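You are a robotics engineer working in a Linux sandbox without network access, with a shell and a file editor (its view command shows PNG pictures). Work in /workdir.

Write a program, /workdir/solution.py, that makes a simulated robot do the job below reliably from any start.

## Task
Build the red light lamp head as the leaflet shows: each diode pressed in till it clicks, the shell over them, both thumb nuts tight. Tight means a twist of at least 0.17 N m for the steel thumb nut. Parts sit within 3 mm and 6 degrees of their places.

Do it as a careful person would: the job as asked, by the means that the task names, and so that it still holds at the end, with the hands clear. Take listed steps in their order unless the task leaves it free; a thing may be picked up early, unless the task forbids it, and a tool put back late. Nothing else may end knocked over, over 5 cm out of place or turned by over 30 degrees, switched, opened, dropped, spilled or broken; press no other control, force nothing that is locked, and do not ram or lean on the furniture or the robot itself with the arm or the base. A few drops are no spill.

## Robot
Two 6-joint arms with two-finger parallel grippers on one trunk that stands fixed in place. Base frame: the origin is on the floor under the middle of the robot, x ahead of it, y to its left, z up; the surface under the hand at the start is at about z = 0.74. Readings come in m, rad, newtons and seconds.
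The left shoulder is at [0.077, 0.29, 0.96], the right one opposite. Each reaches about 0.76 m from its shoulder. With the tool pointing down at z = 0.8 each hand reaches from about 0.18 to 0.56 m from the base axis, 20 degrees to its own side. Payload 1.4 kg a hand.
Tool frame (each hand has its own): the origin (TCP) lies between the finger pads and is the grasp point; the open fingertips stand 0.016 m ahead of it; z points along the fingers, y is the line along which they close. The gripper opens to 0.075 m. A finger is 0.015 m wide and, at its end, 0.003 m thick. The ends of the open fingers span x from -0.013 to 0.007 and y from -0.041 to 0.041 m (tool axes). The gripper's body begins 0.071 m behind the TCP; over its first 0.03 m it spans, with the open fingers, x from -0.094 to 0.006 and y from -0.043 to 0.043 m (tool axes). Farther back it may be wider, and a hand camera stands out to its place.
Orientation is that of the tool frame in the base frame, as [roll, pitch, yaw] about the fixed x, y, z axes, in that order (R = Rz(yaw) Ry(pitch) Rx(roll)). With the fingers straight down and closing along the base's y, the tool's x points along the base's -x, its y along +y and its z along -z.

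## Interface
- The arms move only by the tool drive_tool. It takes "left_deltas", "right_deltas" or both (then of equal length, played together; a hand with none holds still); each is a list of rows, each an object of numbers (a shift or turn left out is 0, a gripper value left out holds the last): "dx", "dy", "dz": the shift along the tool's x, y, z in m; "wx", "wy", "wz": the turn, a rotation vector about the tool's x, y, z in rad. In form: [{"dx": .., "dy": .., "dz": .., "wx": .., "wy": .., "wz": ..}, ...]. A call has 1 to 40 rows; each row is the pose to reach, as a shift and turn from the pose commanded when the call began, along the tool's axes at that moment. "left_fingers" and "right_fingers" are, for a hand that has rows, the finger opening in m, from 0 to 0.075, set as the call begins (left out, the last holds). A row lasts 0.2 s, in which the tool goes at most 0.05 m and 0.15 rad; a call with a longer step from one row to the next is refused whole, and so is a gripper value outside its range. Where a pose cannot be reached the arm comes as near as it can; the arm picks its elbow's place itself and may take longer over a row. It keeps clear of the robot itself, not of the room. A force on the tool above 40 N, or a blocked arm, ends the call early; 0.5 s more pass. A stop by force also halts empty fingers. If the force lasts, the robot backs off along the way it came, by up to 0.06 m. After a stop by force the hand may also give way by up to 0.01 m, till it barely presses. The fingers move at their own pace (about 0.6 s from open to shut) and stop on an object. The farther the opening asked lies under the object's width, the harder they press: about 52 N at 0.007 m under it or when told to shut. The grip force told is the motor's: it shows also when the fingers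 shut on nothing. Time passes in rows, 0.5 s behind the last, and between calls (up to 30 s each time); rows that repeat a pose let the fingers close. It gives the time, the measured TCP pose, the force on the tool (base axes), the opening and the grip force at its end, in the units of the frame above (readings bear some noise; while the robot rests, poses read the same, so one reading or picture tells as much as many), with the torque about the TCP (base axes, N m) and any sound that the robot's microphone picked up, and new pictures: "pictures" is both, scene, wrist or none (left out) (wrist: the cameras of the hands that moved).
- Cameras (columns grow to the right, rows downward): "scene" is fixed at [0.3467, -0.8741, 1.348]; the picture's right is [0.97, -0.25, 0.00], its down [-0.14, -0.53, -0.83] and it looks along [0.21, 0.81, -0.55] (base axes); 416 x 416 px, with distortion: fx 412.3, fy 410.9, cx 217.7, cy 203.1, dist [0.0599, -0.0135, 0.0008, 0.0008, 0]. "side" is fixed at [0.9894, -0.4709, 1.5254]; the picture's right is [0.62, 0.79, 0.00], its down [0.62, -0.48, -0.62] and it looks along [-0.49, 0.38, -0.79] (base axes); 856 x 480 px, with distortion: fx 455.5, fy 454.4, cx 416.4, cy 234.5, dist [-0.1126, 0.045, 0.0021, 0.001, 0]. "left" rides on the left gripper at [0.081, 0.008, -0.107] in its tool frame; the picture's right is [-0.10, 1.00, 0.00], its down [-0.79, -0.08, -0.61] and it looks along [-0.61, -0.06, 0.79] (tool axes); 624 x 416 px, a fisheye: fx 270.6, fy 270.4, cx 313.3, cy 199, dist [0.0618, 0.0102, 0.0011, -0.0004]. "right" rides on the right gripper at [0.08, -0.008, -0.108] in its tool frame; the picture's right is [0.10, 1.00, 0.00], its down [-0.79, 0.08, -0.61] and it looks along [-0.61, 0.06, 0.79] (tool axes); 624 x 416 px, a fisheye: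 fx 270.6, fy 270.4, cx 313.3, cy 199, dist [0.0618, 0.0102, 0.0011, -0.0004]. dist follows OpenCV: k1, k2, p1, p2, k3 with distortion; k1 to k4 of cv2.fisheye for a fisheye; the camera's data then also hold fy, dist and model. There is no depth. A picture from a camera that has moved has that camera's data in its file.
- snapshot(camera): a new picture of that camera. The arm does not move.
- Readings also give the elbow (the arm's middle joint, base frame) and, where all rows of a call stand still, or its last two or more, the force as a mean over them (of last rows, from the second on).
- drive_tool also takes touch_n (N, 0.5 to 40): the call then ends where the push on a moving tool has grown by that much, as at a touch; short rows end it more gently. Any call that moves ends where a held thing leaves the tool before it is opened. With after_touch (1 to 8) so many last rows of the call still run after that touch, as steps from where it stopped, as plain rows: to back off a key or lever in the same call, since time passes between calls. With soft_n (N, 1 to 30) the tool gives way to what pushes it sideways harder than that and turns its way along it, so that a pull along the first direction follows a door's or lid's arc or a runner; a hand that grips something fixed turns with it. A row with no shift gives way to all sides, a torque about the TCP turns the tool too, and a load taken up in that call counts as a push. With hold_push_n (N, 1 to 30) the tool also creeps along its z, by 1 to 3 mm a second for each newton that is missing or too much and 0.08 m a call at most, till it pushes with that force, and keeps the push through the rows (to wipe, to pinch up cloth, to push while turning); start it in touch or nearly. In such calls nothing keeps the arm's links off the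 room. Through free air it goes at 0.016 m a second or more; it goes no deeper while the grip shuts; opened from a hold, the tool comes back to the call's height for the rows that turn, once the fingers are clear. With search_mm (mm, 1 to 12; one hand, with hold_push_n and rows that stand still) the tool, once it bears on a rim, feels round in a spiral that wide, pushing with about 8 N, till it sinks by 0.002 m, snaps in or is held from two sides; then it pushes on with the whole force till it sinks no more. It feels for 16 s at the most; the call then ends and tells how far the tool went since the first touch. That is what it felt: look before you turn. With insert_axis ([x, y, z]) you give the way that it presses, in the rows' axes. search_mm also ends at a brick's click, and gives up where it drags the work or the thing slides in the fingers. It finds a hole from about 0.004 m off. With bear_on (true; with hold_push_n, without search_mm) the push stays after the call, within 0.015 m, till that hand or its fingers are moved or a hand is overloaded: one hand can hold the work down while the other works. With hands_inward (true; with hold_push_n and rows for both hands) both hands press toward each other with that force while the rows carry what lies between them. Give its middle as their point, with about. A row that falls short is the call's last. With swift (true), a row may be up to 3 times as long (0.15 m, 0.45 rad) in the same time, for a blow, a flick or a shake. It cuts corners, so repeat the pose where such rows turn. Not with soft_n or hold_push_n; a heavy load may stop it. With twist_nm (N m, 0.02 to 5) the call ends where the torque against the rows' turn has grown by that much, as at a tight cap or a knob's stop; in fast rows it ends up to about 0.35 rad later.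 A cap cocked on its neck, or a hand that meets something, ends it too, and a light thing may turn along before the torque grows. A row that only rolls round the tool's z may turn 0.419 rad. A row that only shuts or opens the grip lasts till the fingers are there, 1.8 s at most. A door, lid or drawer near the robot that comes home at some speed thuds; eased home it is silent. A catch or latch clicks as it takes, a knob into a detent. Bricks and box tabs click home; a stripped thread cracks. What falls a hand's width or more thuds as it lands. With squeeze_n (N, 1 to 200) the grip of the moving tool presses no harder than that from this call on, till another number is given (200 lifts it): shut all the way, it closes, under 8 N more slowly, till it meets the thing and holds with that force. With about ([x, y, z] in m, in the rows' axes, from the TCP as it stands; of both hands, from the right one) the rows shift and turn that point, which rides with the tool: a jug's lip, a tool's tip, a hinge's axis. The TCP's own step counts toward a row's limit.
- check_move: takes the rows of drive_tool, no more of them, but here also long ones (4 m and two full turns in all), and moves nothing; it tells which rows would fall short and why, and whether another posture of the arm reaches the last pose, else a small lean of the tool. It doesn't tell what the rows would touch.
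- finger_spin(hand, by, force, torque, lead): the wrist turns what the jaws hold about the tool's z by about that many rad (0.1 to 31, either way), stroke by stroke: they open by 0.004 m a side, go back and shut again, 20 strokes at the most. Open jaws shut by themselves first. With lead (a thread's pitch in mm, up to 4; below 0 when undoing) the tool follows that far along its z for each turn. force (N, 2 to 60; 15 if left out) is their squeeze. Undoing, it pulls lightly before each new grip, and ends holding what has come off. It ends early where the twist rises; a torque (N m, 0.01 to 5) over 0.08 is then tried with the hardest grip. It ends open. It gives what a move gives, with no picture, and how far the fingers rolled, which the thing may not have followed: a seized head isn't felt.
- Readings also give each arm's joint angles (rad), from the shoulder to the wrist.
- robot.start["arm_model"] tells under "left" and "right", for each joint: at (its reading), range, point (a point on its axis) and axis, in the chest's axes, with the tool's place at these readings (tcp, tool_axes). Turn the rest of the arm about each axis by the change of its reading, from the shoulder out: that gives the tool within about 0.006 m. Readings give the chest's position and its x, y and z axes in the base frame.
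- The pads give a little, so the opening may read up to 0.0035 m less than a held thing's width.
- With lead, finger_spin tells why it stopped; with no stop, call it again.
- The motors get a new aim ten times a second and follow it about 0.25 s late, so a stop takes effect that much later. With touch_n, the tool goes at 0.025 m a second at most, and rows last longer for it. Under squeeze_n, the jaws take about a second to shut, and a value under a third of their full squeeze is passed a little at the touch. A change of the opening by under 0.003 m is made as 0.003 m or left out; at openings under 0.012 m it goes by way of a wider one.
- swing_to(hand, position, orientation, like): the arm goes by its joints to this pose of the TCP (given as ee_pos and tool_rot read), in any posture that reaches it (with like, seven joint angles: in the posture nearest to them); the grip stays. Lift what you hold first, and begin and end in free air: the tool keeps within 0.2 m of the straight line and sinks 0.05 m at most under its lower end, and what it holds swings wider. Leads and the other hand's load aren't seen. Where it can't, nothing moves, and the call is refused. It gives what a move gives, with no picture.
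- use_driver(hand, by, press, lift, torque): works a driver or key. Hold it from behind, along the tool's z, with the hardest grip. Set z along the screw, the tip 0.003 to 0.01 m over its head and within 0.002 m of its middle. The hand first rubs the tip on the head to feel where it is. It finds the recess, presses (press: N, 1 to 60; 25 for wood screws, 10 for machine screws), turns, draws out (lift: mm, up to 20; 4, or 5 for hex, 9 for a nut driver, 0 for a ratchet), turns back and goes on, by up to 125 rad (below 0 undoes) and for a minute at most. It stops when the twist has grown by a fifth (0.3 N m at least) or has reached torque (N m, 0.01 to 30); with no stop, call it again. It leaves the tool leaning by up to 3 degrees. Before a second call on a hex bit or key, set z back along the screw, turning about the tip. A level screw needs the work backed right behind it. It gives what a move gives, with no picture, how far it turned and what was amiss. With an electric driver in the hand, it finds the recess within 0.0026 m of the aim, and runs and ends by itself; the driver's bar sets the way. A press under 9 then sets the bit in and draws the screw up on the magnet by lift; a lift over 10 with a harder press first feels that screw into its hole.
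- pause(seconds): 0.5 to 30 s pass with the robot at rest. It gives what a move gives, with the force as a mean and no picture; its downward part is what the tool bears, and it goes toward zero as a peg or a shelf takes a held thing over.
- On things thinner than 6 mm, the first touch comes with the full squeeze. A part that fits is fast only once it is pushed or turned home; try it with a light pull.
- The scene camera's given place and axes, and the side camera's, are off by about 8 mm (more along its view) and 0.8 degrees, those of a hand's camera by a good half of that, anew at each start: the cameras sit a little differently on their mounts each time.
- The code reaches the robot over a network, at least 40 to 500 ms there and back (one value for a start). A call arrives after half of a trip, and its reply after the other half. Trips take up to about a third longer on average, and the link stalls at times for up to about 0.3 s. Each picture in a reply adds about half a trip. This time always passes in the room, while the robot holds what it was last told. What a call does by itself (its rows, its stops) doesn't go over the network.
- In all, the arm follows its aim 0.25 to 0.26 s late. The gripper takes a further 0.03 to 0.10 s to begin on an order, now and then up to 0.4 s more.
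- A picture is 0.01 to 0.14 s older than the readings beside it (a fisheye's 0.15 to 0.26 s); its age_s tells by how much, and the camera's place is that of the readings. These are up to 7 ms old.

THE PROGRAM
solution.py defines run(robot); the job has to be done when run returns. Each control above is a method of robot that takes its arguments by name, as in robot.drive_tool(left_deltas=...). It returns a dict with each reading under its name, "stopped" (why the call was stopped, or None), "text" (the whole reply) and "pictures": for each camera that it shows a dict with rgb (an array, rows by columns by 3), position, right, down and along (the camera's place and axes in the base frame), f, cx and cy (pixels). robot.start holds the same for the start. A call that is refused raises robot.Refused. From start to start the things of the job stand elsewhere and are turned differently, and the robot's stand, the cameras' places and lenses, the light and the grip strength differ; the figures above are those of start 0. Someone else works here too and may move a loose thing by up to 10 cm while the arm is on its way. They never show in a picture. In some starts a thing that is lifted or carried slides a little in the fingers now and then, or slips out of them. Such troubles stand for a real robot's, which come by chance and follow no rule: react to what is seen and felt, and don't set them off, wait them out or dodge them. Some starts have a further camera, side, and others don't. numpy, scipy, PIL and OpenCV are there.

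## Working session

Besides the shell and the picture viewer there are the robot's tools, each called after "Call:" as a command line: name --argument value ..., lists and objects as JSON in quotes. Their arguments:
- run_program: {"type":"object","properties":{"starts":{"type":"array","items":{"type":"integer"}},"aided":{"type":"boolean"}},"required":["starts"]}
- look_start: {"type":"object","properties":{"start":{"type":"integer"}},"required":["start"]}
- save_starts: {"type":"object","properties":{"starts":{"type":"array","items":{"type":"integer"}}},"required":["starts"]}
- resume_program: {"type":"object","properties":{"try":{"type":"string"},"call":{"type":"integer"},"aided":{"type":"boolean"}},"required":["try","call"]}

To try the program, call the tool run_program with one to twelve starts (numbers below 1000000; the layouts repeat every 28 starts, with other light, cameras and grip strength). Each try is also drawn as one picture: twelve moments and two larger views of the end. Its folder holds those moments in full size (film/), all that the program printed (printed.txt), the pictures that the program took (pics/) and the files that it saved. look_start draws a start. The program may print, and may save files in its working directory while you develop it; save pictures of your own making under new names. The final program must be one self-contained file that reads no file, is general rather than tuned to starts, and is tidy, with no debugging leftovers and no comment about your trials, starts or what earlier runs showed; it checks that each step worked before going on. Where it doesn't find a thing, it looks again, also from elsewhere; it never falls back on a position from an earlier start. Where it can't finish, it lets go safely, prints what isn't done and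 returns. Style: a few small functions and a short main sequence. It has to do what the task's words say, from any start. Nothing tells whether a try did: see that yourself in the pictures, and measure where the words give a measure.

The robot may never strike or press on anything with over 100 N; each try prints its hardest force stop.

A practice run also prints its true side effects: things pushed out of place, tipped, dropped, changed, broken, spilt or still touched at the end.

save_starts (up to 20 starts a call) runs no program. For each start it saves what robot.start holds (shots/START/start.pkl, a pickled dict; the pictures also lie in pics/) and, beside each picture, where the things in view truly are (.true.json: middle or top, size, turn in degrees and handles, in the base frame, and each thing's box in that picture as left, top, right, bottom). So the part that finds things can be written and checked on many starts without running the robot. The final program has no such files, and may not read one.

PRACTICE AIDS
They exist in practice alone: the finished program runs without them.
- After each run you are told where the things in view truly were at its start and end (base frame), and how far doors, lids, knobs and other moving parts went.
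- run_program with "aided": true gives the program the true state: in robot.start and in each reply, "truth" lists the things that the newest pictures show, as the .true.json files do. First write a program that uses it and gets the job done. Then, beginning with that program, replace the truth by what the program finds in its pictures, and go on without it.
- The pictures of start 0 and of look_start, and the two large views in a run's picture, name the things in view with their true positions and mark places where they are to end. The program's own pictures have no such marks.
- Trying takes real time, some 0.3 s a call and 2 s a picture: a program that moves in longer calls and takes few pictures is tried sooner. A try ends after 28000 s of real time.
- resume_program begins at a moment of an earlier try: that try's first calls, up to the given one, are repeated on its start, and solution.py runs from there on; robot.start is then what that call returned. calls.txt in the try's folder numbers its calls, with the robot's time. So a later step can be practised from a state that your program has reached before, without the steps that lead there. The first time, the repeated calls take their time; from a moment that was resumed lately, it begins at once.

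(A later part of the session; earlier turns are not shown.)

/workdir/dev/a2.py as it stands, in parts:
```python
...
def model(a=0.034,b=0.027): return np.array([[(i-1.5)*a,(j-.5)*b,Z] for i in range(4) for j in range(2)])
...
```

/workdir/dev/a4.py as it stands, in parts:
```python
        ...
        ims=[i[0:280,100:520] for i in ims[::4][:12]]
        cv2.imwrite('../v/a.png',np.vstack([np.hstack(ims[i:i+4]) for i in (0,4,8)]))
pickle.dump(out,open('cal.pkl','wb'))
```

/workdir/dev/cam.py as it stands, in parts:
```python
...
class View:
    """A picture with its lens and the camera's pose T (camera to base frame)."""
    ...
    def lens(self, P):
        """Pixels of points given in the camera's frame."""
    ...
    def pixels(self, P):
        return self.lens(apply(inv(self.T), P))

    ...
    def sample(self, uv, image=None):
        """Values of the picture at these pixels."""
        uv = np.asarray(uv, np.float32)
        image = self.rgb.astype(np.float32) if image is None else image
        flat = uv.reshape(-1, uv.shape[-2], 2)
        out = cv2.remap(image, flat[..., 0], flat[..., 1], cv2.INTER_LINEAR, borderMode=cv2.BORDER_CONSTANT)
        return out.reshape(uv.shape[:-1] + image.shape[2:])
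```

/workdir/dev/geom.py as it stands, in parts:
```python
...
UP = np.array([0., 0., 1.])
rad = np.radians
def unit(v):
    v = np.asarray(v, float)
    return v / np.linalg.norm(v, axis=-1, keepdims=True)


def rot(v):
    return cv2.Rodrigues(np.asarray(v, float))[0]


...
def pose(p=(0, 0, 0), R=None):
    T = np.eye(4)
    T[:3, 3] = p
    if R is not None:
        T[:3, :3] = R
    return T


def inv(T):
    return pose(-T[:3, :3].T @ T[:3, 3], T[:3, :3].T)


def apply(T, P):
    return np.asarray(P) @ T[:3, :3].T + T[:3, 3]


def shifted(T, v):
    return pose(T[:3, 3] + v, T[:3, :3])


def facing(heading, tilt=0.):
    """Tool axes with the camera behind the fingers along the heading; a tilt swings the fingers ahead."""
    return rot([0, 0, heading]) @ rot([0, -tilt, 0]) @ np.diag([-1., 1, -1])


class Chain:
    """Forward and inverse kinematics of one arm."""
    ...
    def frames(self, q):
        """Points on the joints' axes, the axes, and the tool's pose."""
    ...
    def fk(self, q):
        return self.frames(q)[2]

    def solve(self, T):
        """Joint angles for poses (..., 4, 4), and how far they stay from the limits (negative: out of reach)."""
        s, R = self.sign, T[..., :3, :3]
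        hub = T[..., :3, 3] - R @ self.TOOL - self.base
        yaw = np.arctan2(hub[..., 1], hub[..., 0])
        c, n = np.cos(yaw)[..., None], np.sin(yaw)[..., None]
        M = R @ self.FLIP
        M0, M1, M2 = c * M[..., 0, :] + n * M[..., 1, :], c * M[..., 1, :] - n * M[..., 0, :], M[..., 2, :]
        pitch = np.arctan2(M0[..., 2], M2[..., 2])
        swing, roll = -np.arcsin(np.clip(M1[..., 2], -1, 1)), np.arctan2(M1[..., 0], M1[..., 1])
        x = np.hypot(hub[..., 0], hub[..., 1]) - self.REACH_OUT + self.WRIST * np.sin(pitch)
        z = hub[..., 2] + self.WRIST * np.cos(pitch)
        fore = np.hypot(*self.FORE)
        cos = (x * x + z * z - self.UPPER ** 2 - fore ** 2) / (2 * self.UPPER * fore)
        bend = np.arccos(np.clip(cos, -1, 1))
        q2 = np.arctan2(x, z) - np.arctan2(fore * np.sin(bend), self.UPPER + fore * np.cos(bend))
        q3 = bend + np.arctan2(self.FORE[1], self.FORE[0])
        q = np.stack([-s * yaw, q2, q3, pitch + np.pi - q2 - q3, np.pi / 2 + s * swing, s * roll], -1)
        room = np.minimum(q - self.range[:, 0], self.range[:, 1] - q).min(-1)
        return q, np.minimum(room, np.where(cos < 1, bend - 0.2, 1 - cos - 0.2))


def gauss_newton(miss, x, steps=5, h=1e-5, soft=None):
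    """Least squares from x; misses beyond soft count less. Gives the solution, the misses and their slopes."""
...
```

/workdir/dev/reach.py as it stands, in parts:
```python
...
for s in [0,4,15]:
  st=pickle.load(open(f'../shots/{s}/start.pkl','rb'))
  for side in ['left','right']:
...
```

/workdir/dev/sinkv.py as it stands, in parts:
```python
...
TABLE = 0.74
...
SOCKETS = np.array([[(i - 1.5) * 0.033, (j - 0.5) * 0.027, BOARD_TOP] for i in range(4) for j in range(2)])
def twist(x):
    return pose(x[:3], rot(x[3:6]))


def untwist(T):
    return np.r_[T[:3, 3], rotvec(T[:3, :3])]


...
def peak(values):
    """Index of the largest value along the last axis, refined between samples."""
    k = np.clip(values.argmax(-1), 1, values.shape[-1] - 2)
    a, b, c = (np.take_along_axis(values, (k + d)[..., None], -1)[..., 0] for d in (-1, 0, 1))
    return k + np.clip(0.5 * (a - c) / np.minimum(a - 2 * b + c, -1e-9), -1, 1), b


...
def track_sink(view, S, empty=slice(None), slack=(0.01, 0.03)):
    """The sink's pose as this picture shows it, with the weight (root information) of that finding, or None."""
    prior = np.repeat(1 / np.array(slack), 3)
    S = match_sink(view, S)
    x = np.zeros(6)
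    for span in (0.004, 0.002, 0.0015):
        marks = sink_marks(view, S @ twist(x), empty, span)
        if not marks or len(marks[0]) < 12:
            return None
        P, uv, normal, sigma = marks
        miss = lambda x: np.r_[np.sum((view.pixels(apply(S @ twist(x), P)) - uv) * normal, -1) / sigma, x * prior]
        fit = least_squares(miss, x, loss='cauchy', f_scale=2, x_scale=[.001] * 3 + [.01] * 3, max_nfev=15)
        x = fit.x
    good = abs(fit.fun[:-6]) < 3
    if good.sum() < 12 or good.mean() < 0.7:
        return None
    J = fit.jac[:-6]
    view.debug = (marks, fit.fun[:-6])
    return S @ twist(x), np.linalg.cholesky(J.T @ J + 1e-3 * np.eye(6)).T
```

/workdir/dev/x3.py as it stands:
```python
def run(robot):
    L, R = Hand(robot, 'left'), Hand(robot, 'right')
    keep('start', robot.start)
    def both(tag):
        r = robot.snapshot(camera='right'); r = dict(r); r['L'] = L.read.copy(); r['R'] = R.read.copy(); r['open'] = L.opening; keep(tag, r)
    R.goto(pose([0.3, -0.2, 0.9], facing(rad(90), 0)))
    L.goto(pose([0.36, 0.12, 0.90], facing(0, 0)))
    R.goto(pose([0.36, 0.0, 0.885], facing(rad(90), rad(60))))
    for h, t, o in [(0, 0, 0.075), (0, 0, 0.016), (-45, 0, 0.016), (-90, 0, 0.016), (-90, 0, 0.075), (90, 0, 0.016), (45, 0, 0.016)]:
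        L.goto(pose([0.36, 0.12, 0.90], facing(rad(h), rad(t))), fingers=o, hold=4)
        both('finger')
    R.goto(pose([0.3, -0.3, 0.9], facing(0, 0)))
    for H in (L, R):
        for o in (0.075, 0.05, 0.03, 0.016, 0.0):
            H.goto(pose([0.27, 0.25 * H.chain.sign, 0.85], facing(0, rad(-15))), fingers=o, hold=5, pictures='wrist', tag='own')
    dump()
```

View /workdir/v/a.png

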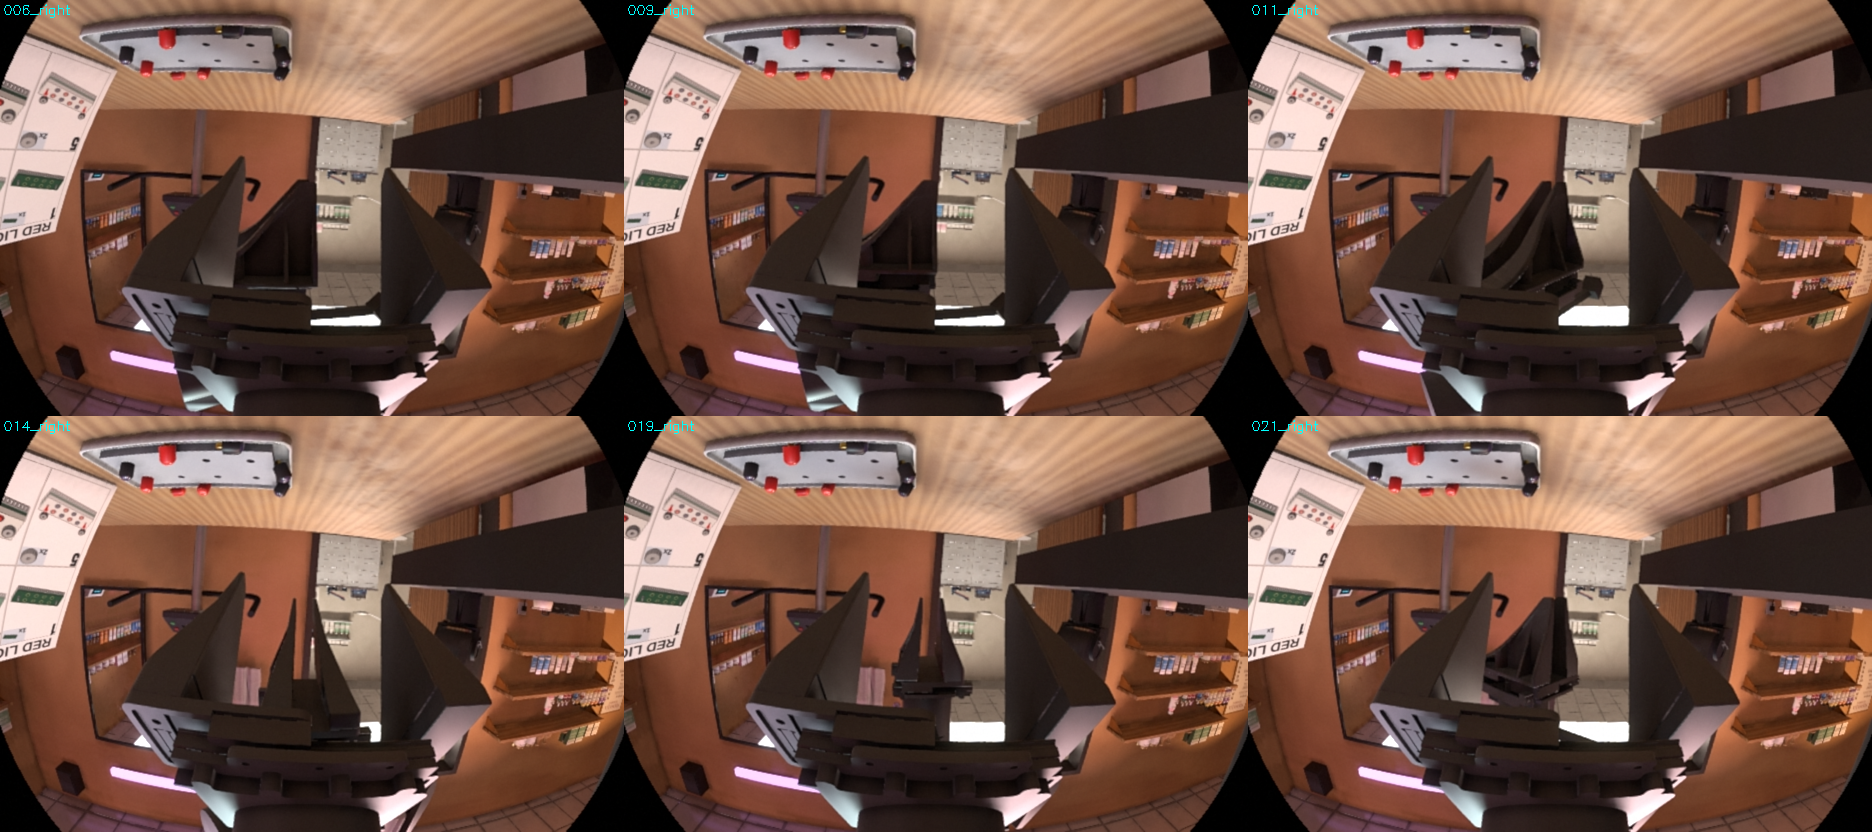

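```bash
cd /workdir/dev && cat > arm.py <<'E'
from sinkv import *


class ArmModel:
    """Where the fingers and the camera truly are for given joint readings."""
    MASSES = np.array([1.47, 0.98, 0.47, 0.4, 0.7])
    GUESS = np.r_[np.zeros(12), 0.0005, 0.002, 0.008, 0.015]
    SPREAD = np.r_[[0.03] * 6, [0.004] * 3, [0.008] * 3, 0.001, 0.002, 0.004, 0.01]

    def __init__(self, start, side):
        self.chain, self.x = Chain(start, side), self.GUESS.copy()
        self.nominal_mount = inv(read_pose(start, side)) @ View(start['pictures'][side]).T

    def load(self, q):
        """The torque of the arm's weight at each joint."""
        P, A, T = self.chain.frames(q)
        centres = np.r_[(P[1:4] + P[2:5]) / 2, P[4:5], apply(T, [[-0.035, 0, -0.09]])]
        return np.array([9.81 * self.MASSES[max(j - 1, 0):] @ (centres[max(j - 1, 0):] - P[j]) @ np.cross(A[j], UP) for j in range(1, 5)])

    def bend(self, load, x):
        return x[:6] + np.r_[0, x[12:16] * load, 0]

    def tool(self, q):
        return self.chain.fk(q + self.bend(self.load(q), self.x))

    def mount(self, x=None):
        return self.nominal_mount @ twist((self.x if x is None else x)[6:12])

    def joints(self, T):
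        """The joint readings at which the tool truly is at T, and their room to the limits."""
        q = self.chain.solve(T)[0]
        q = q - self.bend(self.load(q), self.x)
        return q, self.chain.solve(self.chain.fk(q))[1]


def read_pose(reply, side):
    return pose(reply[side + '_ee_pos'], Rotation.from_euler('xyz', reply[side + '_tool_rot']).as_matrix())
E
cat > a6.py <<'E'
import pickle
from arm import *
np.set_printoptions(precision=2, suppress=True, linewidth=170)
D=pickle.load(open('cal.pkl','rb'))
def calib(s):
    S,st,rows=D[s]; st=pickle.load(open(f'../shots/{s}/start.pkl','rb')); A={}
    for side in ['left','right']:
        a=ArmModel(st,side); R=[r for r in rows if r['side']==side and r['rings']>=5]
        for r in R: r['qi']=a.chain.solve(r['T'])[0]; r['tau']=a.load(r['qi'])
        def res(x):
            e=np.array([untwist(inv(r['C'])@inv(a.chain.fk(r['qi']+a.bend(r['tau'],x))@a.mount(x))@S) for r in R])
            return np.r_[(e/([0.0006]*3+[0.004]*3)).ravel(),(x-a.GUESS)/a.SPREAD]
        a.x=gauss_newton(res,a.x,3,soft=3)[0]; A[side]=a; print(s,side,a.x[12:]*1e3)
    return A
def grid(im,res,x0,z0,step=0.01):
    im=np.clip((im/255)**0.55*300,0,255).astype(np.uint8)[...,::-1].copy()
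    for k in range(-100,100):
        x=int(round((k*step-x0)/res)); y=int(round((k*step-z0)/res))
        if 0<=x<im.shape[1]:
            im[::6,x]=(255,255,0); cv2.putText(im,str(round(k*step*1000)),(x-8,12),0,0.35,(0,0,0),1)
        if 0<=y<im.shape[0]:
            im[y,::6]=(255,255,0); cv2.putText(im,str(round(k*step*1000)),(2,y+4),0,0.35,(0,0,0),1)
    return im
if __name__=='__main__':
    A=calib(2)
    LOG=pickle.load(open('../runs/006_start2/log.pkl','rb'))
    F=[r for r in LOG if r['tag']=='finger']; ims=[]; res=0.00025
    for k,plane in [(0,'y'),(1,'y'),(3,'x'),(5,'x')]:
        r=F[k]; TL=A['left'].tool(A['left'].chain.solve(r['L'])[0]); v=View(r['pictures']['right'],A['right'].tool(A['right'].chain.solve(r['R'])[0])@A['right'].mount())
        x0=-0.08 if plane=='y' else -0.05
        U,Z=np.meshgrid(x0+np.arange(420)*res,-0.09+np.arange(460)*res)
        P=np.stack([U,U*0-r['open']/2,Z],-1) if plane=='y' else np.stack([U*0+0.005,U,Z],-1)
        ims.append(grid(v.sample(v.pixels(apply(TL,P))),res,x0,-0.09))
    own=[r for r in LOG if r['tag']=='own']
    row=[]
    for k in (0,3,4,5):
        r=own[k]; im=r['pictures'][r['side']]['rgb'][140:255,200 if k==5 else 215:440][:,:210]
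        row.append(cv2.resize(im[...,::-1],None,fx=2,fy=2,interpolation=cv2.INTER_CUBIC))
    cv2.imwrite('../v/a.png',np.vstack([np.hstack(ims),np.hstack(row)]))
E
python3 a6.py
```

```text
2 left [ 1.79 -1.16  6.12 17.37]
2 right [-0.78  1.67  4.67  8.06]
```

View /workdir/v/a.png

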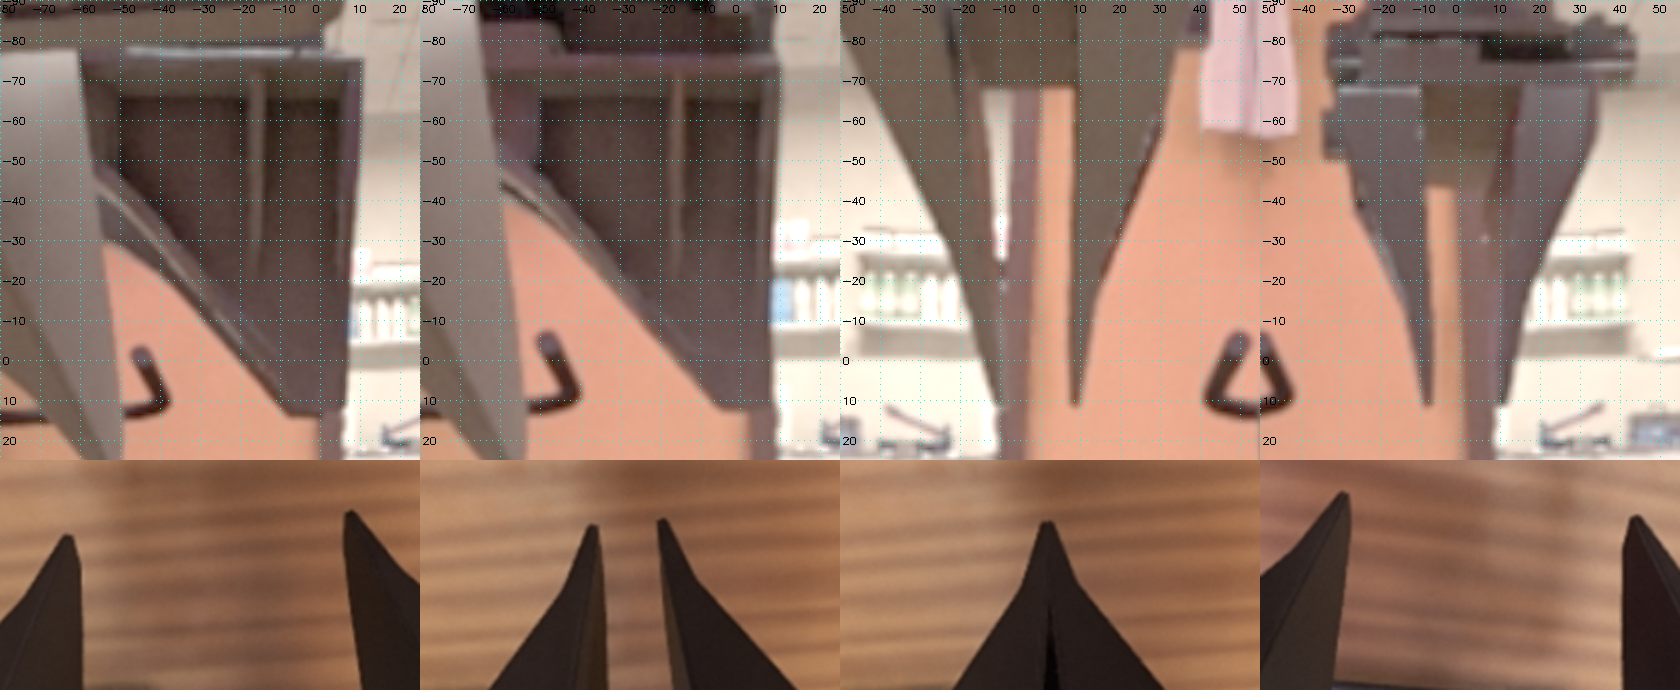

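```bash
cd /workdir/dev && cat > a7.py <<'E'
import pickle
from arm import *
np.set_printoptions(precision=2, suppress=True, linewidth=170)
def outline(w,sh):
    t0,t1,x0,sl,bulge=sh
    out=[]
    for s in(-1,1):
        def seg(a,b,n):
            a,b=np.array(a)*1e-3,np.array(b)*1e-3; P=a+np.linspace(0.15,0.85,n)[:,None]*(b-a); 
            for p in P:
                p=p+[0,w/2,0]; out.append((p*[1,s,1],unit(b-a)*[1,s,1],s))
        seg([6.5,t1,-8],[6.5,t0,16],8)
        seg([6.5,t0*.8,16],[6.5,t0*.2,16],2)
        seg([6.5,0,16],[x0,0,16],5)
        seg([x0,0,16],[x0-20*sl,bulge,-4],6)
    return [np.array(a) for a in zip(*out)]
def measure(v,g,M,w,sh,reach):
    P,tan,s=outline(w,sh); uv=v.lens(apply(inv(M),P)); n=unit(v.lens(apply(inv(M),P+tan*1e-4))-uv)@[[0,1],[-1,0]]*s[:,None]
    off=np.arange(-reach,reach+.01,0.25); y=v.sample(uv[:,None]+off[:,None]*n[:,None],g)
    y=cv2.GaussianBlur(y,(0,1),2); k,b=peak(y[:,2:]-y[:,:-2])
    return uv+n*(off[0]+(k+1)*.25)[:,None],n,b
def coarse(v,g,M,w,sh):
    P,tan,s=outline(w,sh); best=(-1e9,0)
    gs=cv2.GaussianBlur(g,(0,0),1)
    for dz in np.arange(-.012,.0121,.003):
        Mz=M@pose([0,0,dz]); uv=v.lens(apply(inv(Mz),P)); n=unit(v.lens(apply(inv(Mz),P+tan*1e-4))-uv)@[[0,1],[-1,0]]*s[:,None]
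        d=np.stack(np.meshgrid(np.arange(-22,23),np.arange(-22,23)),-1).reshape(-1,1,2)
        sc=(v.sample(uv+d+n*1.5,gs)-v.sample(uv+d-n*1.2,gs)).sum(1); k=sc.argmax()
        if sc[k]>best[0]: best=(sc[k],np.r_[-d[k,0]*0.148/v.f,dz])
    return best[1]
obs=[];sh=np.array([2,5.5,-6,0.93,0.])
for s in range(28):
    st=pickle.load(open(f'../shots/{s}/start.pkl','rb'))
    for side in('left','right'):
        v=View(st['pictures'][side]); M=inv(read_pose(st,side))@v.T; g=v.rgb.astype(np.float32).mean(-1); w=st[side+'_opening']
        obs.append([v,g,M,w,coarse(v,g,M,w,sh),(s,side)])
for it,reach in enumerate([3,2.5,2,2]):
    ms=[measure(v,g,M@pose(x),w,sh,reach) for v,g,M,w,x,_ in obs]
    def miss(k,x,sh):
        v,g,M,w,_,_=obs[k]; uv,n,b=ms[k]; return np.sum((v.lens(apply(inv(M@pose(x)),outline(w,sh)[0]))-uv)*n,1)*np.clip(b/8,0,1)
    for rep in range(3):
        for k in range(len(obs)): obs[k][4]=gauss_newton(lambda x:miss(k,x,sh),obs[k][4],3,soft=0.4)[0]
        # shape with the places eliminated
        A=[];B=[]
        for k in range(len(obs)):
            z,r,J=gauss_newton(lambda z:miss(k,z[:3],z[3:]),np.r_[obs[k][4],sh],1,soft=0.4); r=miss(k,obs[k][4],sh); r=r/np.sqrt(1+(r/.4)**2)
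            Q=np.eye(len(r))-J[:,:3]@np.linalg.pinv(J[:,:3]); A.append(Q@J[:,3:]); B.append(Q@r)
        sh=sh-np.linalg.lstsq(np.vstack(A),np.concatenate(B),rcond=None)[0]
    X=np.array([o[2][:3,:3]@o[4] for o in obs])*1e3
    print(sh,'med abs',np.median([abs(miss(k,obs[k][4],sh)) for k in range(len(obs))]),'mean',X[::2].mean(0),X[1::2].mean(0),'sd',X.std(0))
for o in obs:
    if o[5][0] in(2,7,19): print(o[5],o[4]*1e3)
print(np.median([miss(k,obs[k][4],sh) for k in range(len(obs))],0))
E
python3 a7.py
```

```text
[ 2.6   6.85 -5.02  0.88  0.25] med abs 0.1486590817856321 mean [ 0.89 -0.11  0.89] [-0.95  0.98  2.43] sd [4.25 3.09 5.01]
[ 2.7   6.98 -4.73  0.9   0.25] med abs 0.13408442874764107 mean [ 1.11 -0.09  0.71] [-0.74  0.97  2.3 ] sd [4.27 3.09 5.02]
[ 2.72  7.   -4.7   0.91  0.28] med abs 0.13227466509008518 mean [ 1.16 -0.08  0.68] [-0.7   0.97  2.29] sd [4.28 3.09 5.01]
[ 2.72  7.   -4.71  0.91  0.28] med abs 0.13109811234640867 mean [ 1.18 -0.08  0.66] [-0.69  0.97  2.29] sd [4.28 3.09 5.  ]
(2, 'left') [-3.05 -1.86 -1.53]
(2, 'right') [-0.51  1.68  3.64]
(7, 'left') [-0.91  0.65 -0.94]
(7, 'right') [ 1.5  -3.07  3.73]
(19, 'left') [ 0.8  -4.91  0.41]
(19, 'right') [ 1.68 -4.76 -4.39]
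[ 0.08  0.03  0.05  0.03  0.02  0.02  0.03 -0.03 -0.16  0.23  0.04 -0.01  0.01  0.03  0.01  0.08  0.07  0.01 -0.05 -0.08  0.19 -0.06 -0.08 -0.   -0.06 -0.04 -0.02  0.03
  0.04 -0.17  0.15  0.01 -0.05 -0.08  0.02  0.02  0.03 -0.03 -0.03 -0.08 -0.12  0.11]
```

```bash
cd /workdir/dev && cat > arm.py <<'E'
from sinkv import *

TIP_Z, TIP_X = 0.016, (-0.0047, 0.0065)
OPEN = 0.075


def read_pose(reply, side):
    return pose(reply[side + '_ee_pos'], Rotation.from_euler('xyz', reply[side + '_tool_rot']).as_matrix())


def finger_outline(opening):
    """Points on the outline of the fingertips as their own camera sees it, with the outline's direction and side."""
    corners = np.array([[6.5, 7, -8], [6.5, 2.7, 16], [6.5, 0, 16], [-4.7, 0, 16], [-22.9, 0.3, -4]]) / 1000 + [0, opening / 2, 0]
    rows = [((a + t * (b - a)) * [1, s, 1], unit(b - a) * [1, s, 1], s) for s in (-1, 1)
            for a, b, n in zip(corners, corners[1:], (8, 2, 5, 6)) for t in np.linspace(0.2, 0.8, n)]
    return [np.array(column) for column in zip(*rows)]


def find_fingers(views, mount, opening):
    """Points of the fingers' outline, the pixels where they show, and the outline's normals there."""
    view, grey = views[0], np.percentile([v.rgb.mean(-1) for v in views], 70, axis=0).astype(np.float32)
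    P, along, side = finger_outline(opening)

    def outline(shift):
        Q = apply(inv(mount @ pose(shift)), P)
        uv = view.lens(Q)
        return uv, unit(view.lens(Q + 1e-4 * along @ mount[:3, :3]) - uv) @ [[0, 1], [-1, 0]] * side[:, None]

    slides, best = np.stack(np.meshgrid(np.arange(-26, 27), np.arange(-26, 27)), -1).reshape(-1, 1, 2), (-np.inf, None)
    for depth in np.arange(-0.015, 0.0151, 0.003):
        uv, normal = outline([0, 0, depth])
        score = (view.sample(uv + slides + 1.5 * normal, grey) - view.sample(uv + slides - 1.2 * normal, grey)).sum(1)
        best = max(best, (score.max(), [*(-slides[score.argmax(), 0] * 0.148 / view.f), depth]))
    shift, offsets = best[1], np.arange(-3, 3.1, 0.25)
    for _ in range(3):
        uv, normal = outline(shift)
        lines = cv2.GaussianBlur(view.sample(uv[:, None] + offsets[:, None] * normal[:, None], grey), (0, 1), 2)
        found = uv + normal * (offsets[0] + 0.25 * (peak(lines[:, 2:] - lines[:, :-2])[0] + 1))[:, None]
        shift = gauss_newton(lambda x: np.sum((outline(x)[0] - found) * normal, 1), shift, 3, soft=0.4)[0]
    return P, found, normal


class ArmModel:
    """Where the fingers and the camera truly are for given joint readings."""
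    MASSES = np.array([1.47, 0.98, 0.47, 0.4, 0.7])
    GUESS = np.r_[np.zeros(12), 0.0005, 0.002, 0.007, 0.012]
    SPREAD = np.r_[[0.03] * 6, [0.004] * 3, [0.006] * 3, 0.0007, 0.0015, 0.003, 0.008]

    def __init__(self, start, side):
        self.chain, self.x, self.lens = Chain(start, side), self.GUESS.copy(), View(start['pictures'][side])
        self.nominal_mount = inv(read_pose(start, side)) @ self.lens.T
        self.fingers, self.sightings = None, []

    def load(self, q):
        """The torque of the arm's weight at joints 2 to 5."""
        P, A, T = self.chain.frames(q)
        centres = np.r_[(P[1:4] + P[2:5]) / 2, P[4:5], apply(T, [[-0.035, 0, -0.09]])]
        return np.array([9.81 * self.MASSES[j - 1:] @ (centres[j - 1:] - P[j]) @ np.cross(A[j], UP) for j in range(1, 5)])

    def bend(self, load, x):
        return x[:6] + np.r_[0, x[12:16] * load, 0]

    def tool(self, q):
        return self.chain.fk(q + self.bend(self.load(q), self.x))

    def mount(self, x=None):
        return self.nominal_mount @ twist((self.x if x is None else x)[6:12])

    def joints(self, T):
        """The joint readings at which the tool truly is at T."""
        q = self.chain.solve(T)[0]
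        return q - self.bend(self.load(q), self.x)

    def room(self, T):
        """How far poses (..., 4, 4) stay from the joints' limits; negative where they are out of reach."""
        q, stretch = self.chain.solve(T)
        q = q - self.x[:6]
        return np.minimum(stretch, np.minimum(q - self.chain.range[:, 0], self.chain.range[:, 1] - q).min(-1))

    def note_sink(self, q, seen, weight, place):
        """Keeps the sink's pose in the camera's frame, as seen at joint readings q, for the calibration."""
        axes = self.chain.frames(q)
        camera = axes[2] @ self.nominal_mount @ seen
        play = np.vstack([camera[:3, :3].T @ np.cross(axes[1], camera[:3, 3] - axes[0]).T, camera[:3, :3].T @ axes[1].T])
        spread = np.linalg.inv(weight.T @ weight) * 4 + play @ play.T * 0.0012 ** 2 + np.diag([0.0003] * 3 + [0.001] * 3) ** 2
        self.sightings.append((q, self.load(q), inv(seen), np.linalg.inv(np.linalg.cholesky(spread)), place))

    def misses(self, x, places):
        mount = self.mount(x)
        rows = [W @ untwist(unseen @ inv(self.chain.fk(q + self.bend(load, x)) @ mount) @ places[k]) for q, load, unseen, W, k in self.sightings]
        if self.fingers:
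            P, uv, normal = self.fingers
            rows.append(np.sum((self.lens.lens(apply(inv(mount), P)) - uv) * normal, 1) / 0.4)
        return np.concatenate(rows + [(x - self.GUESS) / self.SPREAD])


def on_table(x):
    return pose([x[0], x[1], TABLE], rot([0, 0, x[2]]))


def table_place(T):
    return np.array([T[0, 3], T[1, 3], np.arctan2(T[1, 0], T[0, 0])])


def calibrate(models, places):
    """Fits the arms' errors and the places where the sink stood to all sightings of it."""
    n = len(ArmModel.GUESS)
    first = np.ravel([table_place(S) for S in places])

    def misses(x):
        now = [on_table(p) for p in x[n * len(models):].reshape(-1, 3)]
        return np.concatenate([m.misses(x[n * k:n * k + n], now) for k, m in enumerate(models)] + [x[n * len(models):] - first])

    x, left, _ = gauss_newton(misses, np.concatenate([m.x for m in models] + [first]), 3, soft=3)
    for k, m in enumerate(models):
        m.x = x[n * k:n * k + n]
    return [on_table(p) for p in x[n * len(models):].reshape(-1, 3)]


class Arm:
    """One arm, moved and read in true poses."""

    def __init__(self, robot, side):
        self.robot, self.side, self.model = robot, side, ArmModel(robot.start, side)
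        self.chain = self.model.chain
        self.note(robot.start)
        self.aim = self.read

    def note(self, reply):
        self.reply, self.read = reply, read_pose(reply, self.side)
        self.q = self.chain.solve(self.read)[0]
        self.opening, self.force = reply[self.side + '_opening'], np.array(reply[self.side + '_ft_force'])
        trace(self, reply)
        return reply

    @property
    def T(self):
        return self.model.tool(self.q)

    def drive(self, aims, fingers=None, **options):
        """Sends poses in the motors' own terms."""
        for k in range(0, len(aims), 40):
            rows = [dict(zip(('dx', 'dy', 'dz', 'wx', 'wy', 'wz'), untwist(inv(self.aim) @ T).tolist())) for T in aims[k:k + 40]]
            options[self.side + '_deltas'] = rows
            if fingers is not None:
                options[self.side + '_fingers'] = float(np.clip(fingers, 0, OPEN))
            self.aim = aims[k:k + 40][-1]
            reply = self.note(self.robot.drive_tool(**options))
            if reply['stopped'] or 'hold_push_n' in options or 'soft_n' in options:
                self.aim = self.read
                break
        return reply

    def route(self, goal, straight, pace):
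        """Aims from the present one to a goal, by a straight line or by the joints."""
        q0, q1, step = self.chain.solve(self.aim)[0], self.chain.solve(goal)[0], untwist(inv(self.aim) @ goal)
        at = (lambda s: self.aim @ twist(step * s)) if straight else (lambda s: self.chain.fk(q0 + (q1 - q0) * s))
        probes = [at(s) for s in np.linspace(0, 1, 9)]
        steps = np.array([untwist(inv(a) @ b) for a, b in zip(probes, probes[1:])])
        n = int(8 * max(np.linalg.norm(steps[:, :3], axis=1).max() / pace, np.linalg.norm(steps[:, 3:], axis=1).max() / 0.125)) + 1
        return [at(k / n) for k in range(1, n)] + [goal]

    def move(self, T, straight=True, pace=0.03, **options):
        goal = self.chain.fk(self.model.joints(T))
        return self.drive(self.route(goal, straight, pace) + [goal], **options)

    def settle(self, T, within=0.0005, tries=5):
        """Works off what the joints' friction leaves of the way to T."""
        goal = self.model.joints(T)
        for _ in range(tries):
            if np.linalg.norm(self.T[:3, 3] - T[:3, 3]) < within:
                break
            aim = self.chain.solve(self.aim)[0] + np.clip(goal - self.q, -0.02, 0.02) * 0.8
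            self.drive([self.chain.fk(aim)] * 2)

    def grip(self, opening, **options):
        return self.drive([self.aim] * 3, opening, **options)

    def look(self):
        reply = self.note(self.robot.snapshot(camera=self.side))
        view = View(reply['pictures'][self.side], self.T @ self.model.mount())
        view.tool, view.opening, view.q = self.T, self.opening, self.q
        return view


def trace(arm, reply):
    pass
E
python3 - <<'E'
s=open('/workdir/dev/geom.py').read()
s=s.replace('''        room = np.minimum(q - self.range[:, 0], self.range[:, 1] - q).min(-1)
        return q, np.minimum(room, np.where(cos < 1, bend - 0.2, 1 - cos - 0.2))''','''        return q, np.where(cos < 1, bend - 0.2, 1 - cos - 0.2)''')
s=s.replace("and how far they stay from the limits (negative: out of reach)","and how far the elbow stays from straight (negative: out of reach)")
open('/workdir/dev/geom.py','w').write(s)
s=open('/workdir/dev/sinkv.py').read()
s=s.replace('''        fit = least_squares(miss, x, loss='cauchy', f_scale=2, x_scale=[.001] * 3 + [.01] * 3, max_nfev=15)
        x = fit.x
    good = abs(fit.fun[:-6]) < 3''','''        x, left, J = gauss_newton(miss, x, 5, soft=2)
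    good = abs(left[:-6]) < 3''').replace("    J = fit.jac[:-6]\n    view.debug = (marks, fit.fun[:-6])\n","    J = J[:-6]\n")
open('/workdir/dev/sinkv.py','w').write(s)
E
cat > xlog.py <<'E'
import pickle, time
np.set_printoptions(precision=4, suppress=True, linewidth=200)
LOG = []
TAG = ['']

def say(*a):
    print(*a, file=open('notes.txt', 'a'))

def trace(arm, r):
    d = dict(r); d.update(side=arm.side, tag=TAG[0], aim=getattr(arm, 'aim', None), x=arm.model.x.copy(), T=arm.T)
    LOG.append(d)
    extra = [l for l in r['text'].split('\n') if not l.startswith(('left', 'right', 'chest', 'clock'))]
    if r['stopped'] or extra: say('   [%d t=%.1f]' % (len(LOG), r['clock']), r['stopped'], extra)

def dump(**kw):
    pickle.dump((LOG, kw), open('log.pkl', 'wb'))

def truth(r, name):
    return [t for t in r['truth'] if name in t['name']]
E
cat > calib.py <<'E'
from arm import *


def park(arm):
    arm.move(pose([0.2, 0.42 * arm.chain.sign, 0.95], facing(0)), straight=False, pace=0.04)


def calibration_poses(arm, S, count):
    """Poses as unlike as may be from which the hand's camera sees the sink, well above the table."""
    rng, found = np.random.default_rng(0), []
    turns = Rotation.from_euler('zyx', rng.uniform(-1, 1, (6000, 3)) * [0.01, 0.9, 0.25]).as_matrix()
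    T = np.tile(np.eye(4), (6000, 1, 1))
    T[:, :3, :3] = Rotation.from_rotvec(rng.uniform(-2.6, 2.6, (6000, 1)) * UP).as_matrix() @ turns @ Chain.FLIP
    T[:, :3, 3] = S[:3, 3] + rng.uniform([-0.22, -0.16, 0.095], [0.06, 0.16, 0.17], (6000, 3))
    for P in T[arm.model.room(T) > 0.1]:
        hand = apply(P, [[0.1, 0, -0.11], [-0.1, 0, -0.07], [0, 0, 0]])
        seen = apply(inv(P @ arm.model.nominal_mount), apply(S, SOCKETS))
        uv = arm.model.lens.lens(seen)
        if hand[:, 2].min() > TABLE + 0.09 and hand[:, 0].max() < 0.6 and np.linalg.norm(seen, axis=1).max() < 0.32 \
                and (abs(uv - [312, 95]) < [170, 70]).all() and unit(P[:3, 3] - S[:3, 3] + P[:3, :3] @ [0.08, 0, -0.11])[2] > 0.45:
            found.append(arm.chain.solve(P)[0])
    found, chosen = np.array(found), [arm.q]
    for _ in range(count):
        chosen.append(found[np.linalg.norm((found[:, None] - chosen) * [2, 2, 1.5, 1, 1, 0.6], axis=2).min(1).argmax()])
    return [arm.chain.fk(q) for q in sorted(chosen[1:], key=lambda q: q[5])]


def travel(arm, T, floor=TABLE + 0.085, **options):
    """Goes by the joints, over a raised pose where the direct way would dip."""
    q0, q1 = arm.q, arm.model.joints(T)
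    for lift in (0, 0.15, 0.3, 0.5):
        way = [q0 + (q1 - q0) * s - np.array([0, lift, 0, 0, 0, 0]) * np.sin(np.pi * s) for s in np.linspace(0, 1, 13)]
        lows = [apply(arm.chain.fk(q), [[0.1, 0, -0.11], [-0.1, 0, -0.07], [0, 0, 0.016]])[:, 2].min() for q in way]
        if min(lows) >= min(floor, lows[0], lows[-1]) - 0.002:
            break
    aim, aims = arm.aim, []
    for q in way[3::3]:
        aims += arm.route(arm.chain.fk(q), False, 0.04)
        arm.aim = aims[-1]
    arm.aim = aim
    return arm.drive(aims + aims[-1:], **options)


def calibrate_arms(arms, S):
    views = []
    for arm, other in (arms, arms[::-1]):
        park(other)
        own = []
        for T in calibration_poses(arm, S, 8):
            travel(arm, T)
            view = arm.look()
            own.append(view)
            found = track_sink(view, S)
            if found:
                arm.model.note_sink(arm.q, inv(view.T) @ found[0], found[1], 0)
        arm.model.fingers = find_fingers(own, arm.model.nominal_mount, arm.opening)
        views += [(arm, v) for v in own]
    S, = calibrate([arm.model for arm in arms], [S])
    for arm, view in views:
        view.tool = arm.model.tool(view.q)
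        view.T = view.tool @ arm.model.mount()
    return S, [v for _, v in views]
E
cat > x4.py <<'E'
def run(robot):
    L, R = Arm(robot, 'left'), Arm(robot, 'right')
    t = truth(robot.start, 'sink')[0]
    S0 = on_table([*t['centre'][:2], rad(t['yaw'])])
    TAG[0] = 'cal'; t0 = time.time()
    S, views = calibrate_arms((R, L), S0)
    print('sink err', (table_place(S) - table_place(S0)) * [1e3, 1e3, 57.3], len(L.model.sightings), len(R.model.sightings), 'rms', L.model.misses(L.model.x, [S]).std().round(2), R.model.misses(R.model.x, [S]).std().round(2), time.time() - t0)
    tray = truth(LOG[-1], 'diode tray') or truth(robot.start, 'diode tray')
    c = np.array(tray[0]['centre'])
    TAG[0] = 'survey'
    for d, h, t in [((-0.13, -0.02, .085), 0, -10), ((-0.13, 0.08, .085), -30, -10), ((-0.1, 0.06, 0.08), -100, -20), ((-0.1, 0.0, 0.08), 70, -20), ((-0.02, 0.06, 0.08), -100, -10), ((0.0, -0.03, 0.08), -20, 15), ((0.0, 0.06, 0.08), 0, 15), ((0.05, 0.03, 0.08), -10, 25), ((-0.04, 0.0, 0.08), 70, 0), ((-0.02, -0.02, 0.08), -120, -15)]:
        T = pose(c + d, facing(rad(h), rad(t)))
        for k in range(30):
            if L.model.room(T) > 0.05: break
            T = shifted(T, -0.01 * unit((T[:3, 3] - L.chain.base) * [1, 1, 0]))
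        if L.model.room(T) < 0.05: continue
        travel(L, T)
        e = [np.linalg.norm(L.T[:3, 3] - T[:3, 3])]
        for k in range(4):
            L.settle(T, 0.0002, 1); e.append(np.linalg.norm(L.T[:3, 3] - T[:3, 3]))
        say(k, np.array(e) * 1e3)
        L.look()
    dump(S=S, models=(L.model.x, R.model.x))
E
cat > mk.sh <<'E'
#!/bin/bash
cd /workdir/dev; cat "$@" | grep -v '^from [a-z_]* import \*' > ../solution.py; python3 -m py_compile ../solution.py && echo built
E
./mk.sh geom.py cam.py sinkv.py arm.py calib.py xlog.py x4.py
```

```text
built
```

Call:
run_program --starts '[0,1,16]' --aided true

```text
start 0: the program crashed; ended at 9 s after 3 calls; force stops 0; side effects: none; picture: runs/007_start0/film.png
truly, at the start (base frame, m): lamp heat sink middle [0.477, -0.133, 0.767], turned 15.0 degrees; lamp shell middle [0.55, -0.342, 0.751], turned 0.0 degrees; red diode middle [0.416, 0.026, 0.748], turned -159.0 degrees; black diode middle [0.539, -0.003, 0.756], turned 38.0 degrees; black diode middle [0.451, 0.103, 0.752], turned -85.0 degrees; red diode middle [0.46, 0.14, 0.748], turned 74.0 degrees; red diode middle [0.571, 0.13, 0.748], turned -66.0 degrees; black diode middle [0.468, -0.004, 0.756], turned -147.0 degrees; black diode middle [0.614, 0.027, 0.759], turned -90.0 degrees; red diode middle [0.614, 0.073, 0.759], turned -90.0 degrees; steel thumb nut middle [0.587, -0.412, 0.751], turned 17.0 degrees; steel thumb nut middle [0.485, -0.262, 0.747], turned -152.0 degrees; diode tray middle [0.545, 0.05, 0.746], turned -90.0 degrees; shell tray middle [0.55, -0.37, 0.746], turned -90.0 degrees
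truly, at the end (base frame, m): lamp heat sink middle [0.477, -0.133, 0.767], turned 15.0 degrees; lamp shell middle [0.55, -0.342, 0.751], turned 0.0 degrees; red diode middle [0.416, 0.026, 0.748], turned -159.0 degrees; black diode middle [0.539, -0.003, 0.756], turned 38.0 degrees; black diode middle [0.451, 0.103, 0.752], turned -85.0 degrees; red diode middle [0.46, 0.14, 0.748], turned 74.0 degrees; red diode middle [0.571, 0.13, 0.748], turned -66.0 degrees; black diode middle [0.468, -0.004, 0.756], turned -147.0 degrees; black diode middle [0.614, 0.027, 0.759], turned -90.0 degrees; red diode middle [0.614, 0.073, 0.759], turned -90.0 degrees; steel thumb nut middle [0.587, -0.412, 0.751], turned 17.0 degrees; steel thumb nut middle [0.485, -0.262, 0.747], turned -152.0 degrees; diode tray middle [0.545, 0.05, 0.746], turned -90.0 degrees; shell tray middle [0.55, -0.37, 0.746], turned -90.0 degrees; leaflet middle [0.805, -0.282, 0.873], turned -83.0 degrees
Traceback (most recent call last):
  File "solution.py", line 556, in run
    S, views = calibrate_arms((R, L), S0)
               ~~~~~~~~~~~~~~^^^^^^^^^^^^
  File "solution.py", line 520, in calibrate_arms
    view = arm.look()
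  File "solution.py", line 463, in look
    reply = self.note(self.robot.snapshot(camera=self.side))
  File "solution.py", line 413, in note
    self.reply, self.read = reply, read_pose(reply, self.side)
                                   ~~~~~~~~~^^^^^^^^^^^^^^^^^^
  File "solution.py", line 291, in read_pose
    return pose(reply[side + '_ee_pos'], Rotation.from_euler('xyz', reply[side + '_tool_rot']).as_matrix())
                ~~~~~^^^^^^^^^^^^^^^^^^
KeyError: 'right_ee_pos'

start 1: the program crashed; ended at 9 s after 3 calls; force stops 0; side effects: none; picture: runs/007_start1/film.png
truly, at the start (base frame, m): lamp heat sink middle [0.516, -0.133, 0.767], turned -31.0 degrees; lamp shell middle [0.547, -0.343, 0.751], turned 1.0 degrees; red diode middle [0.569, -0.002, 0.756], turned -95.0 degrees; black diode middle [0.509, 0.105, 0.755], turned -121.0 degrees; black diode middle [0.569, 0.103, 0.756], turned -39.0 degrees; red diode middle [0.473, -0.003, 0.756], turned 177.0 degrees; red diode middle [0.448, 0.102, 0.755], turned 128.0 degrees; black diode middle [0.526, -0.004, 0.752], turned -88.0 degrees; black diode middle [0.614, 0.027, 0.759], turned -90.0 degrees; red diode middle [0.614, 0.073, 0.759], turned -90.0 degrees; steel thumb nut middle [0.508, -0.417, 0.751], turned -89.0 degrees; steel thumb nut middle [0.588, -0.416, 0.751], turned -89.0 degrees; diode tray middle [0.545, 0.05, 0.746], turned -90.0 degrees; shell tray middle [0.548, -0.371, 0.746], turned -89.0 degrees
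truly, at the end (base frame, m): lamp heat sink middle [0.516, -0.133, 0.767], turned -31.0 degrees; lamp shell middle [0.547, -0.343, 0.751], turned 1.0 degrees; red diode middle [0.569, -0.002, 0.756], turned -95.0 degrees; black diode middle [0.509, 0.105, 0.755], turned -121.0 degrees; black diode middle [0.569, 0.103, 0.756], turned -39.0 degrees; red diode middle [0.473, -0.003, 0.756], turned 177.0 degrees; red diode middle [0.448, 0.102, 0.755], turned 128.0 degrees; black diode middle [0.526, -0.004, 0.752], turned -88.0 degrees; black diode middle [0.614, 0.027, 0.759], turned -90.0 degrees; red diode middle [0.614, 0.073, 0.759], turned -90.0 degrees; steel thumb nut middle [0.508, -0.417, 0.751], turned -89.0 degrees; steel thumb nut middle [0.588, -0.416, 0.751], turned -89.0 degrees; diode tray middle [0.545, 0.05, 0.746], turned -90.0 degrees; shell tray middle [0.548, -0.371, 0.746], turned -89.0 degrees; leaflet middle [0.801, -0.205, 0.873], turned -88.0 degrees
Traceback (most recent call last):
  File "solution.py", line 556, in run
    S, views = calibrate_arms((R, L), S0)
               ~~~~~~~~~~~~~~^^^^^^^^^^^^
  File "solution.py", line 520, in calibrate_arms
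    view = arm.look()
  File "solution.py", line 463, in look
    reply = self.note(self.robot.snapshot(camera=self.side))
  File "solution.py", line 413, in note
    self.reply, self.read = reply, read_pose(reply, self.side)
                                   ~~~~~~~~~^^^^^^^^^^^^^^^^^^
  File "solution.py", line 291, in read_pose
    return pose(reply[side + '_ee_pos'], Rotation.from_euler('xyz', reply[side + '_tool_rot']).as_matrix())
                ~~~~~^^^^^^^^^^^^^^^^^^
KeyError: 'right_ee_pos'

start 16: the program crashed; ended at 9 s after 3 calls; force stops 0; side effects: none; picture: runs/007_start16/film.png
truly, at the start (base frame, m): lamp heat sink middle [0.455, -0.106, 0.767], turned -70.0 degrees; lamp shell middle [0.5, -0.292, 0.751], turned 0.0 degrees; red diode middle [0.379, 0.188, 0.748], turned 128.0 degrees; black diode middle [0.459, 0.047, 0.756], turned -5.0 degrees; black diode middle [0.496, 0.047, 0.755], turned -151.0 degrees; red diode middle [0.518, 0.077, 0.759], turned -90.0 degrees; red diode middle [0.406, 0.153, 0.752], turned -89.0 degrees; black diode middle [0.486, 0.184, 0.753], turned 100.0 degrees; black diode middle [0.564, 0.077, 0.759], turned -90.0 degrees; red diode middle [0.564, 0.123, 0.759], turned -90.0 degrees; steel thumb nut middle [0.593, -0.2, 0.747], turned -116.0 degrees; steel thumb nut middle [0.587, -0.362, 0.751], turned -42.0 degrees; diode tray middle [0.495, 0.1, 0.746], turned -90.0 degrees; shell tray middle [0.5, -0.32, 0.746], turned -90.0 degrees
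truly, at the end (base frame, m): lamp heat sink middle [0.455, -0.106, 0.767], turned -70.0 degrees; lamp shell middle [0.5, -0.292, 0.751], turned 0.0 degrees; red diode middle [0.379, 0.188, 0.748], turned 128.0 degrees; black diode middle [0.459, 0.047, 0.756], turned -5.0 degrees; black diode middle [0.496, 0.047, 0.755], turned -151.0 degrees; red diode middle [0.518, 0.077, 0.759], turned -90.0 degrees; red diode middle [0.406, 0.153, 0.752], turned -89.0 degrees; black diode middle [0.486, 0.184, 0.753], turned 100.0 degrees; black diode middle [0.564, 0.077, 0.759], turned -90.0 degrees; red diode middle [0.564, 0.123, 0.759], turned -90.0 degrees; steel thumb nut middle [0.593, -0.2, 0.747], turned -116.0 degrees; steel thumb nut middle [0.587, -0.362, 0.751], turned -42.0 degrees; shell tray middle [0.5, -0.32, 0.746], turned -90.0 degrees; leaflet middle [0.764, -0.189, 0.873], turned -84.0 degrees; diode tray middle [0.495, 0.1, 0.746], turned -90.0 degrees
Traceback (most recent call last):
  File "solution.py", line 556, in run
    S, views = calibrate_arms((R, L), S0)
               ~~~~~~~~~~~~~~^^^^^^^^^^^^
  File "solution.py", line 520, in calibrate_arms
    view = arm.look()
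  File "solution.py", line 463, in look
    reply = self.note(self.robot.snapshot(camera=self.side))
  File "solution.py", line 413, in note
    self.reply, self.read = reply, read_pose(reply, self.side)
                                   ~~~~~~~~~^^^^^^^^^^^^^^^^^^
  File "solution.py", line 291, in read_pose
    return pose(reply[side + '_ee_pos'], Rotation.from_euler('xyz', reply[side + '_tool_rot']).as_matrix())
                ~~~~~^^^^^^^^^^^^^^^^^^
KeyError: 'right_ee_pos'
```

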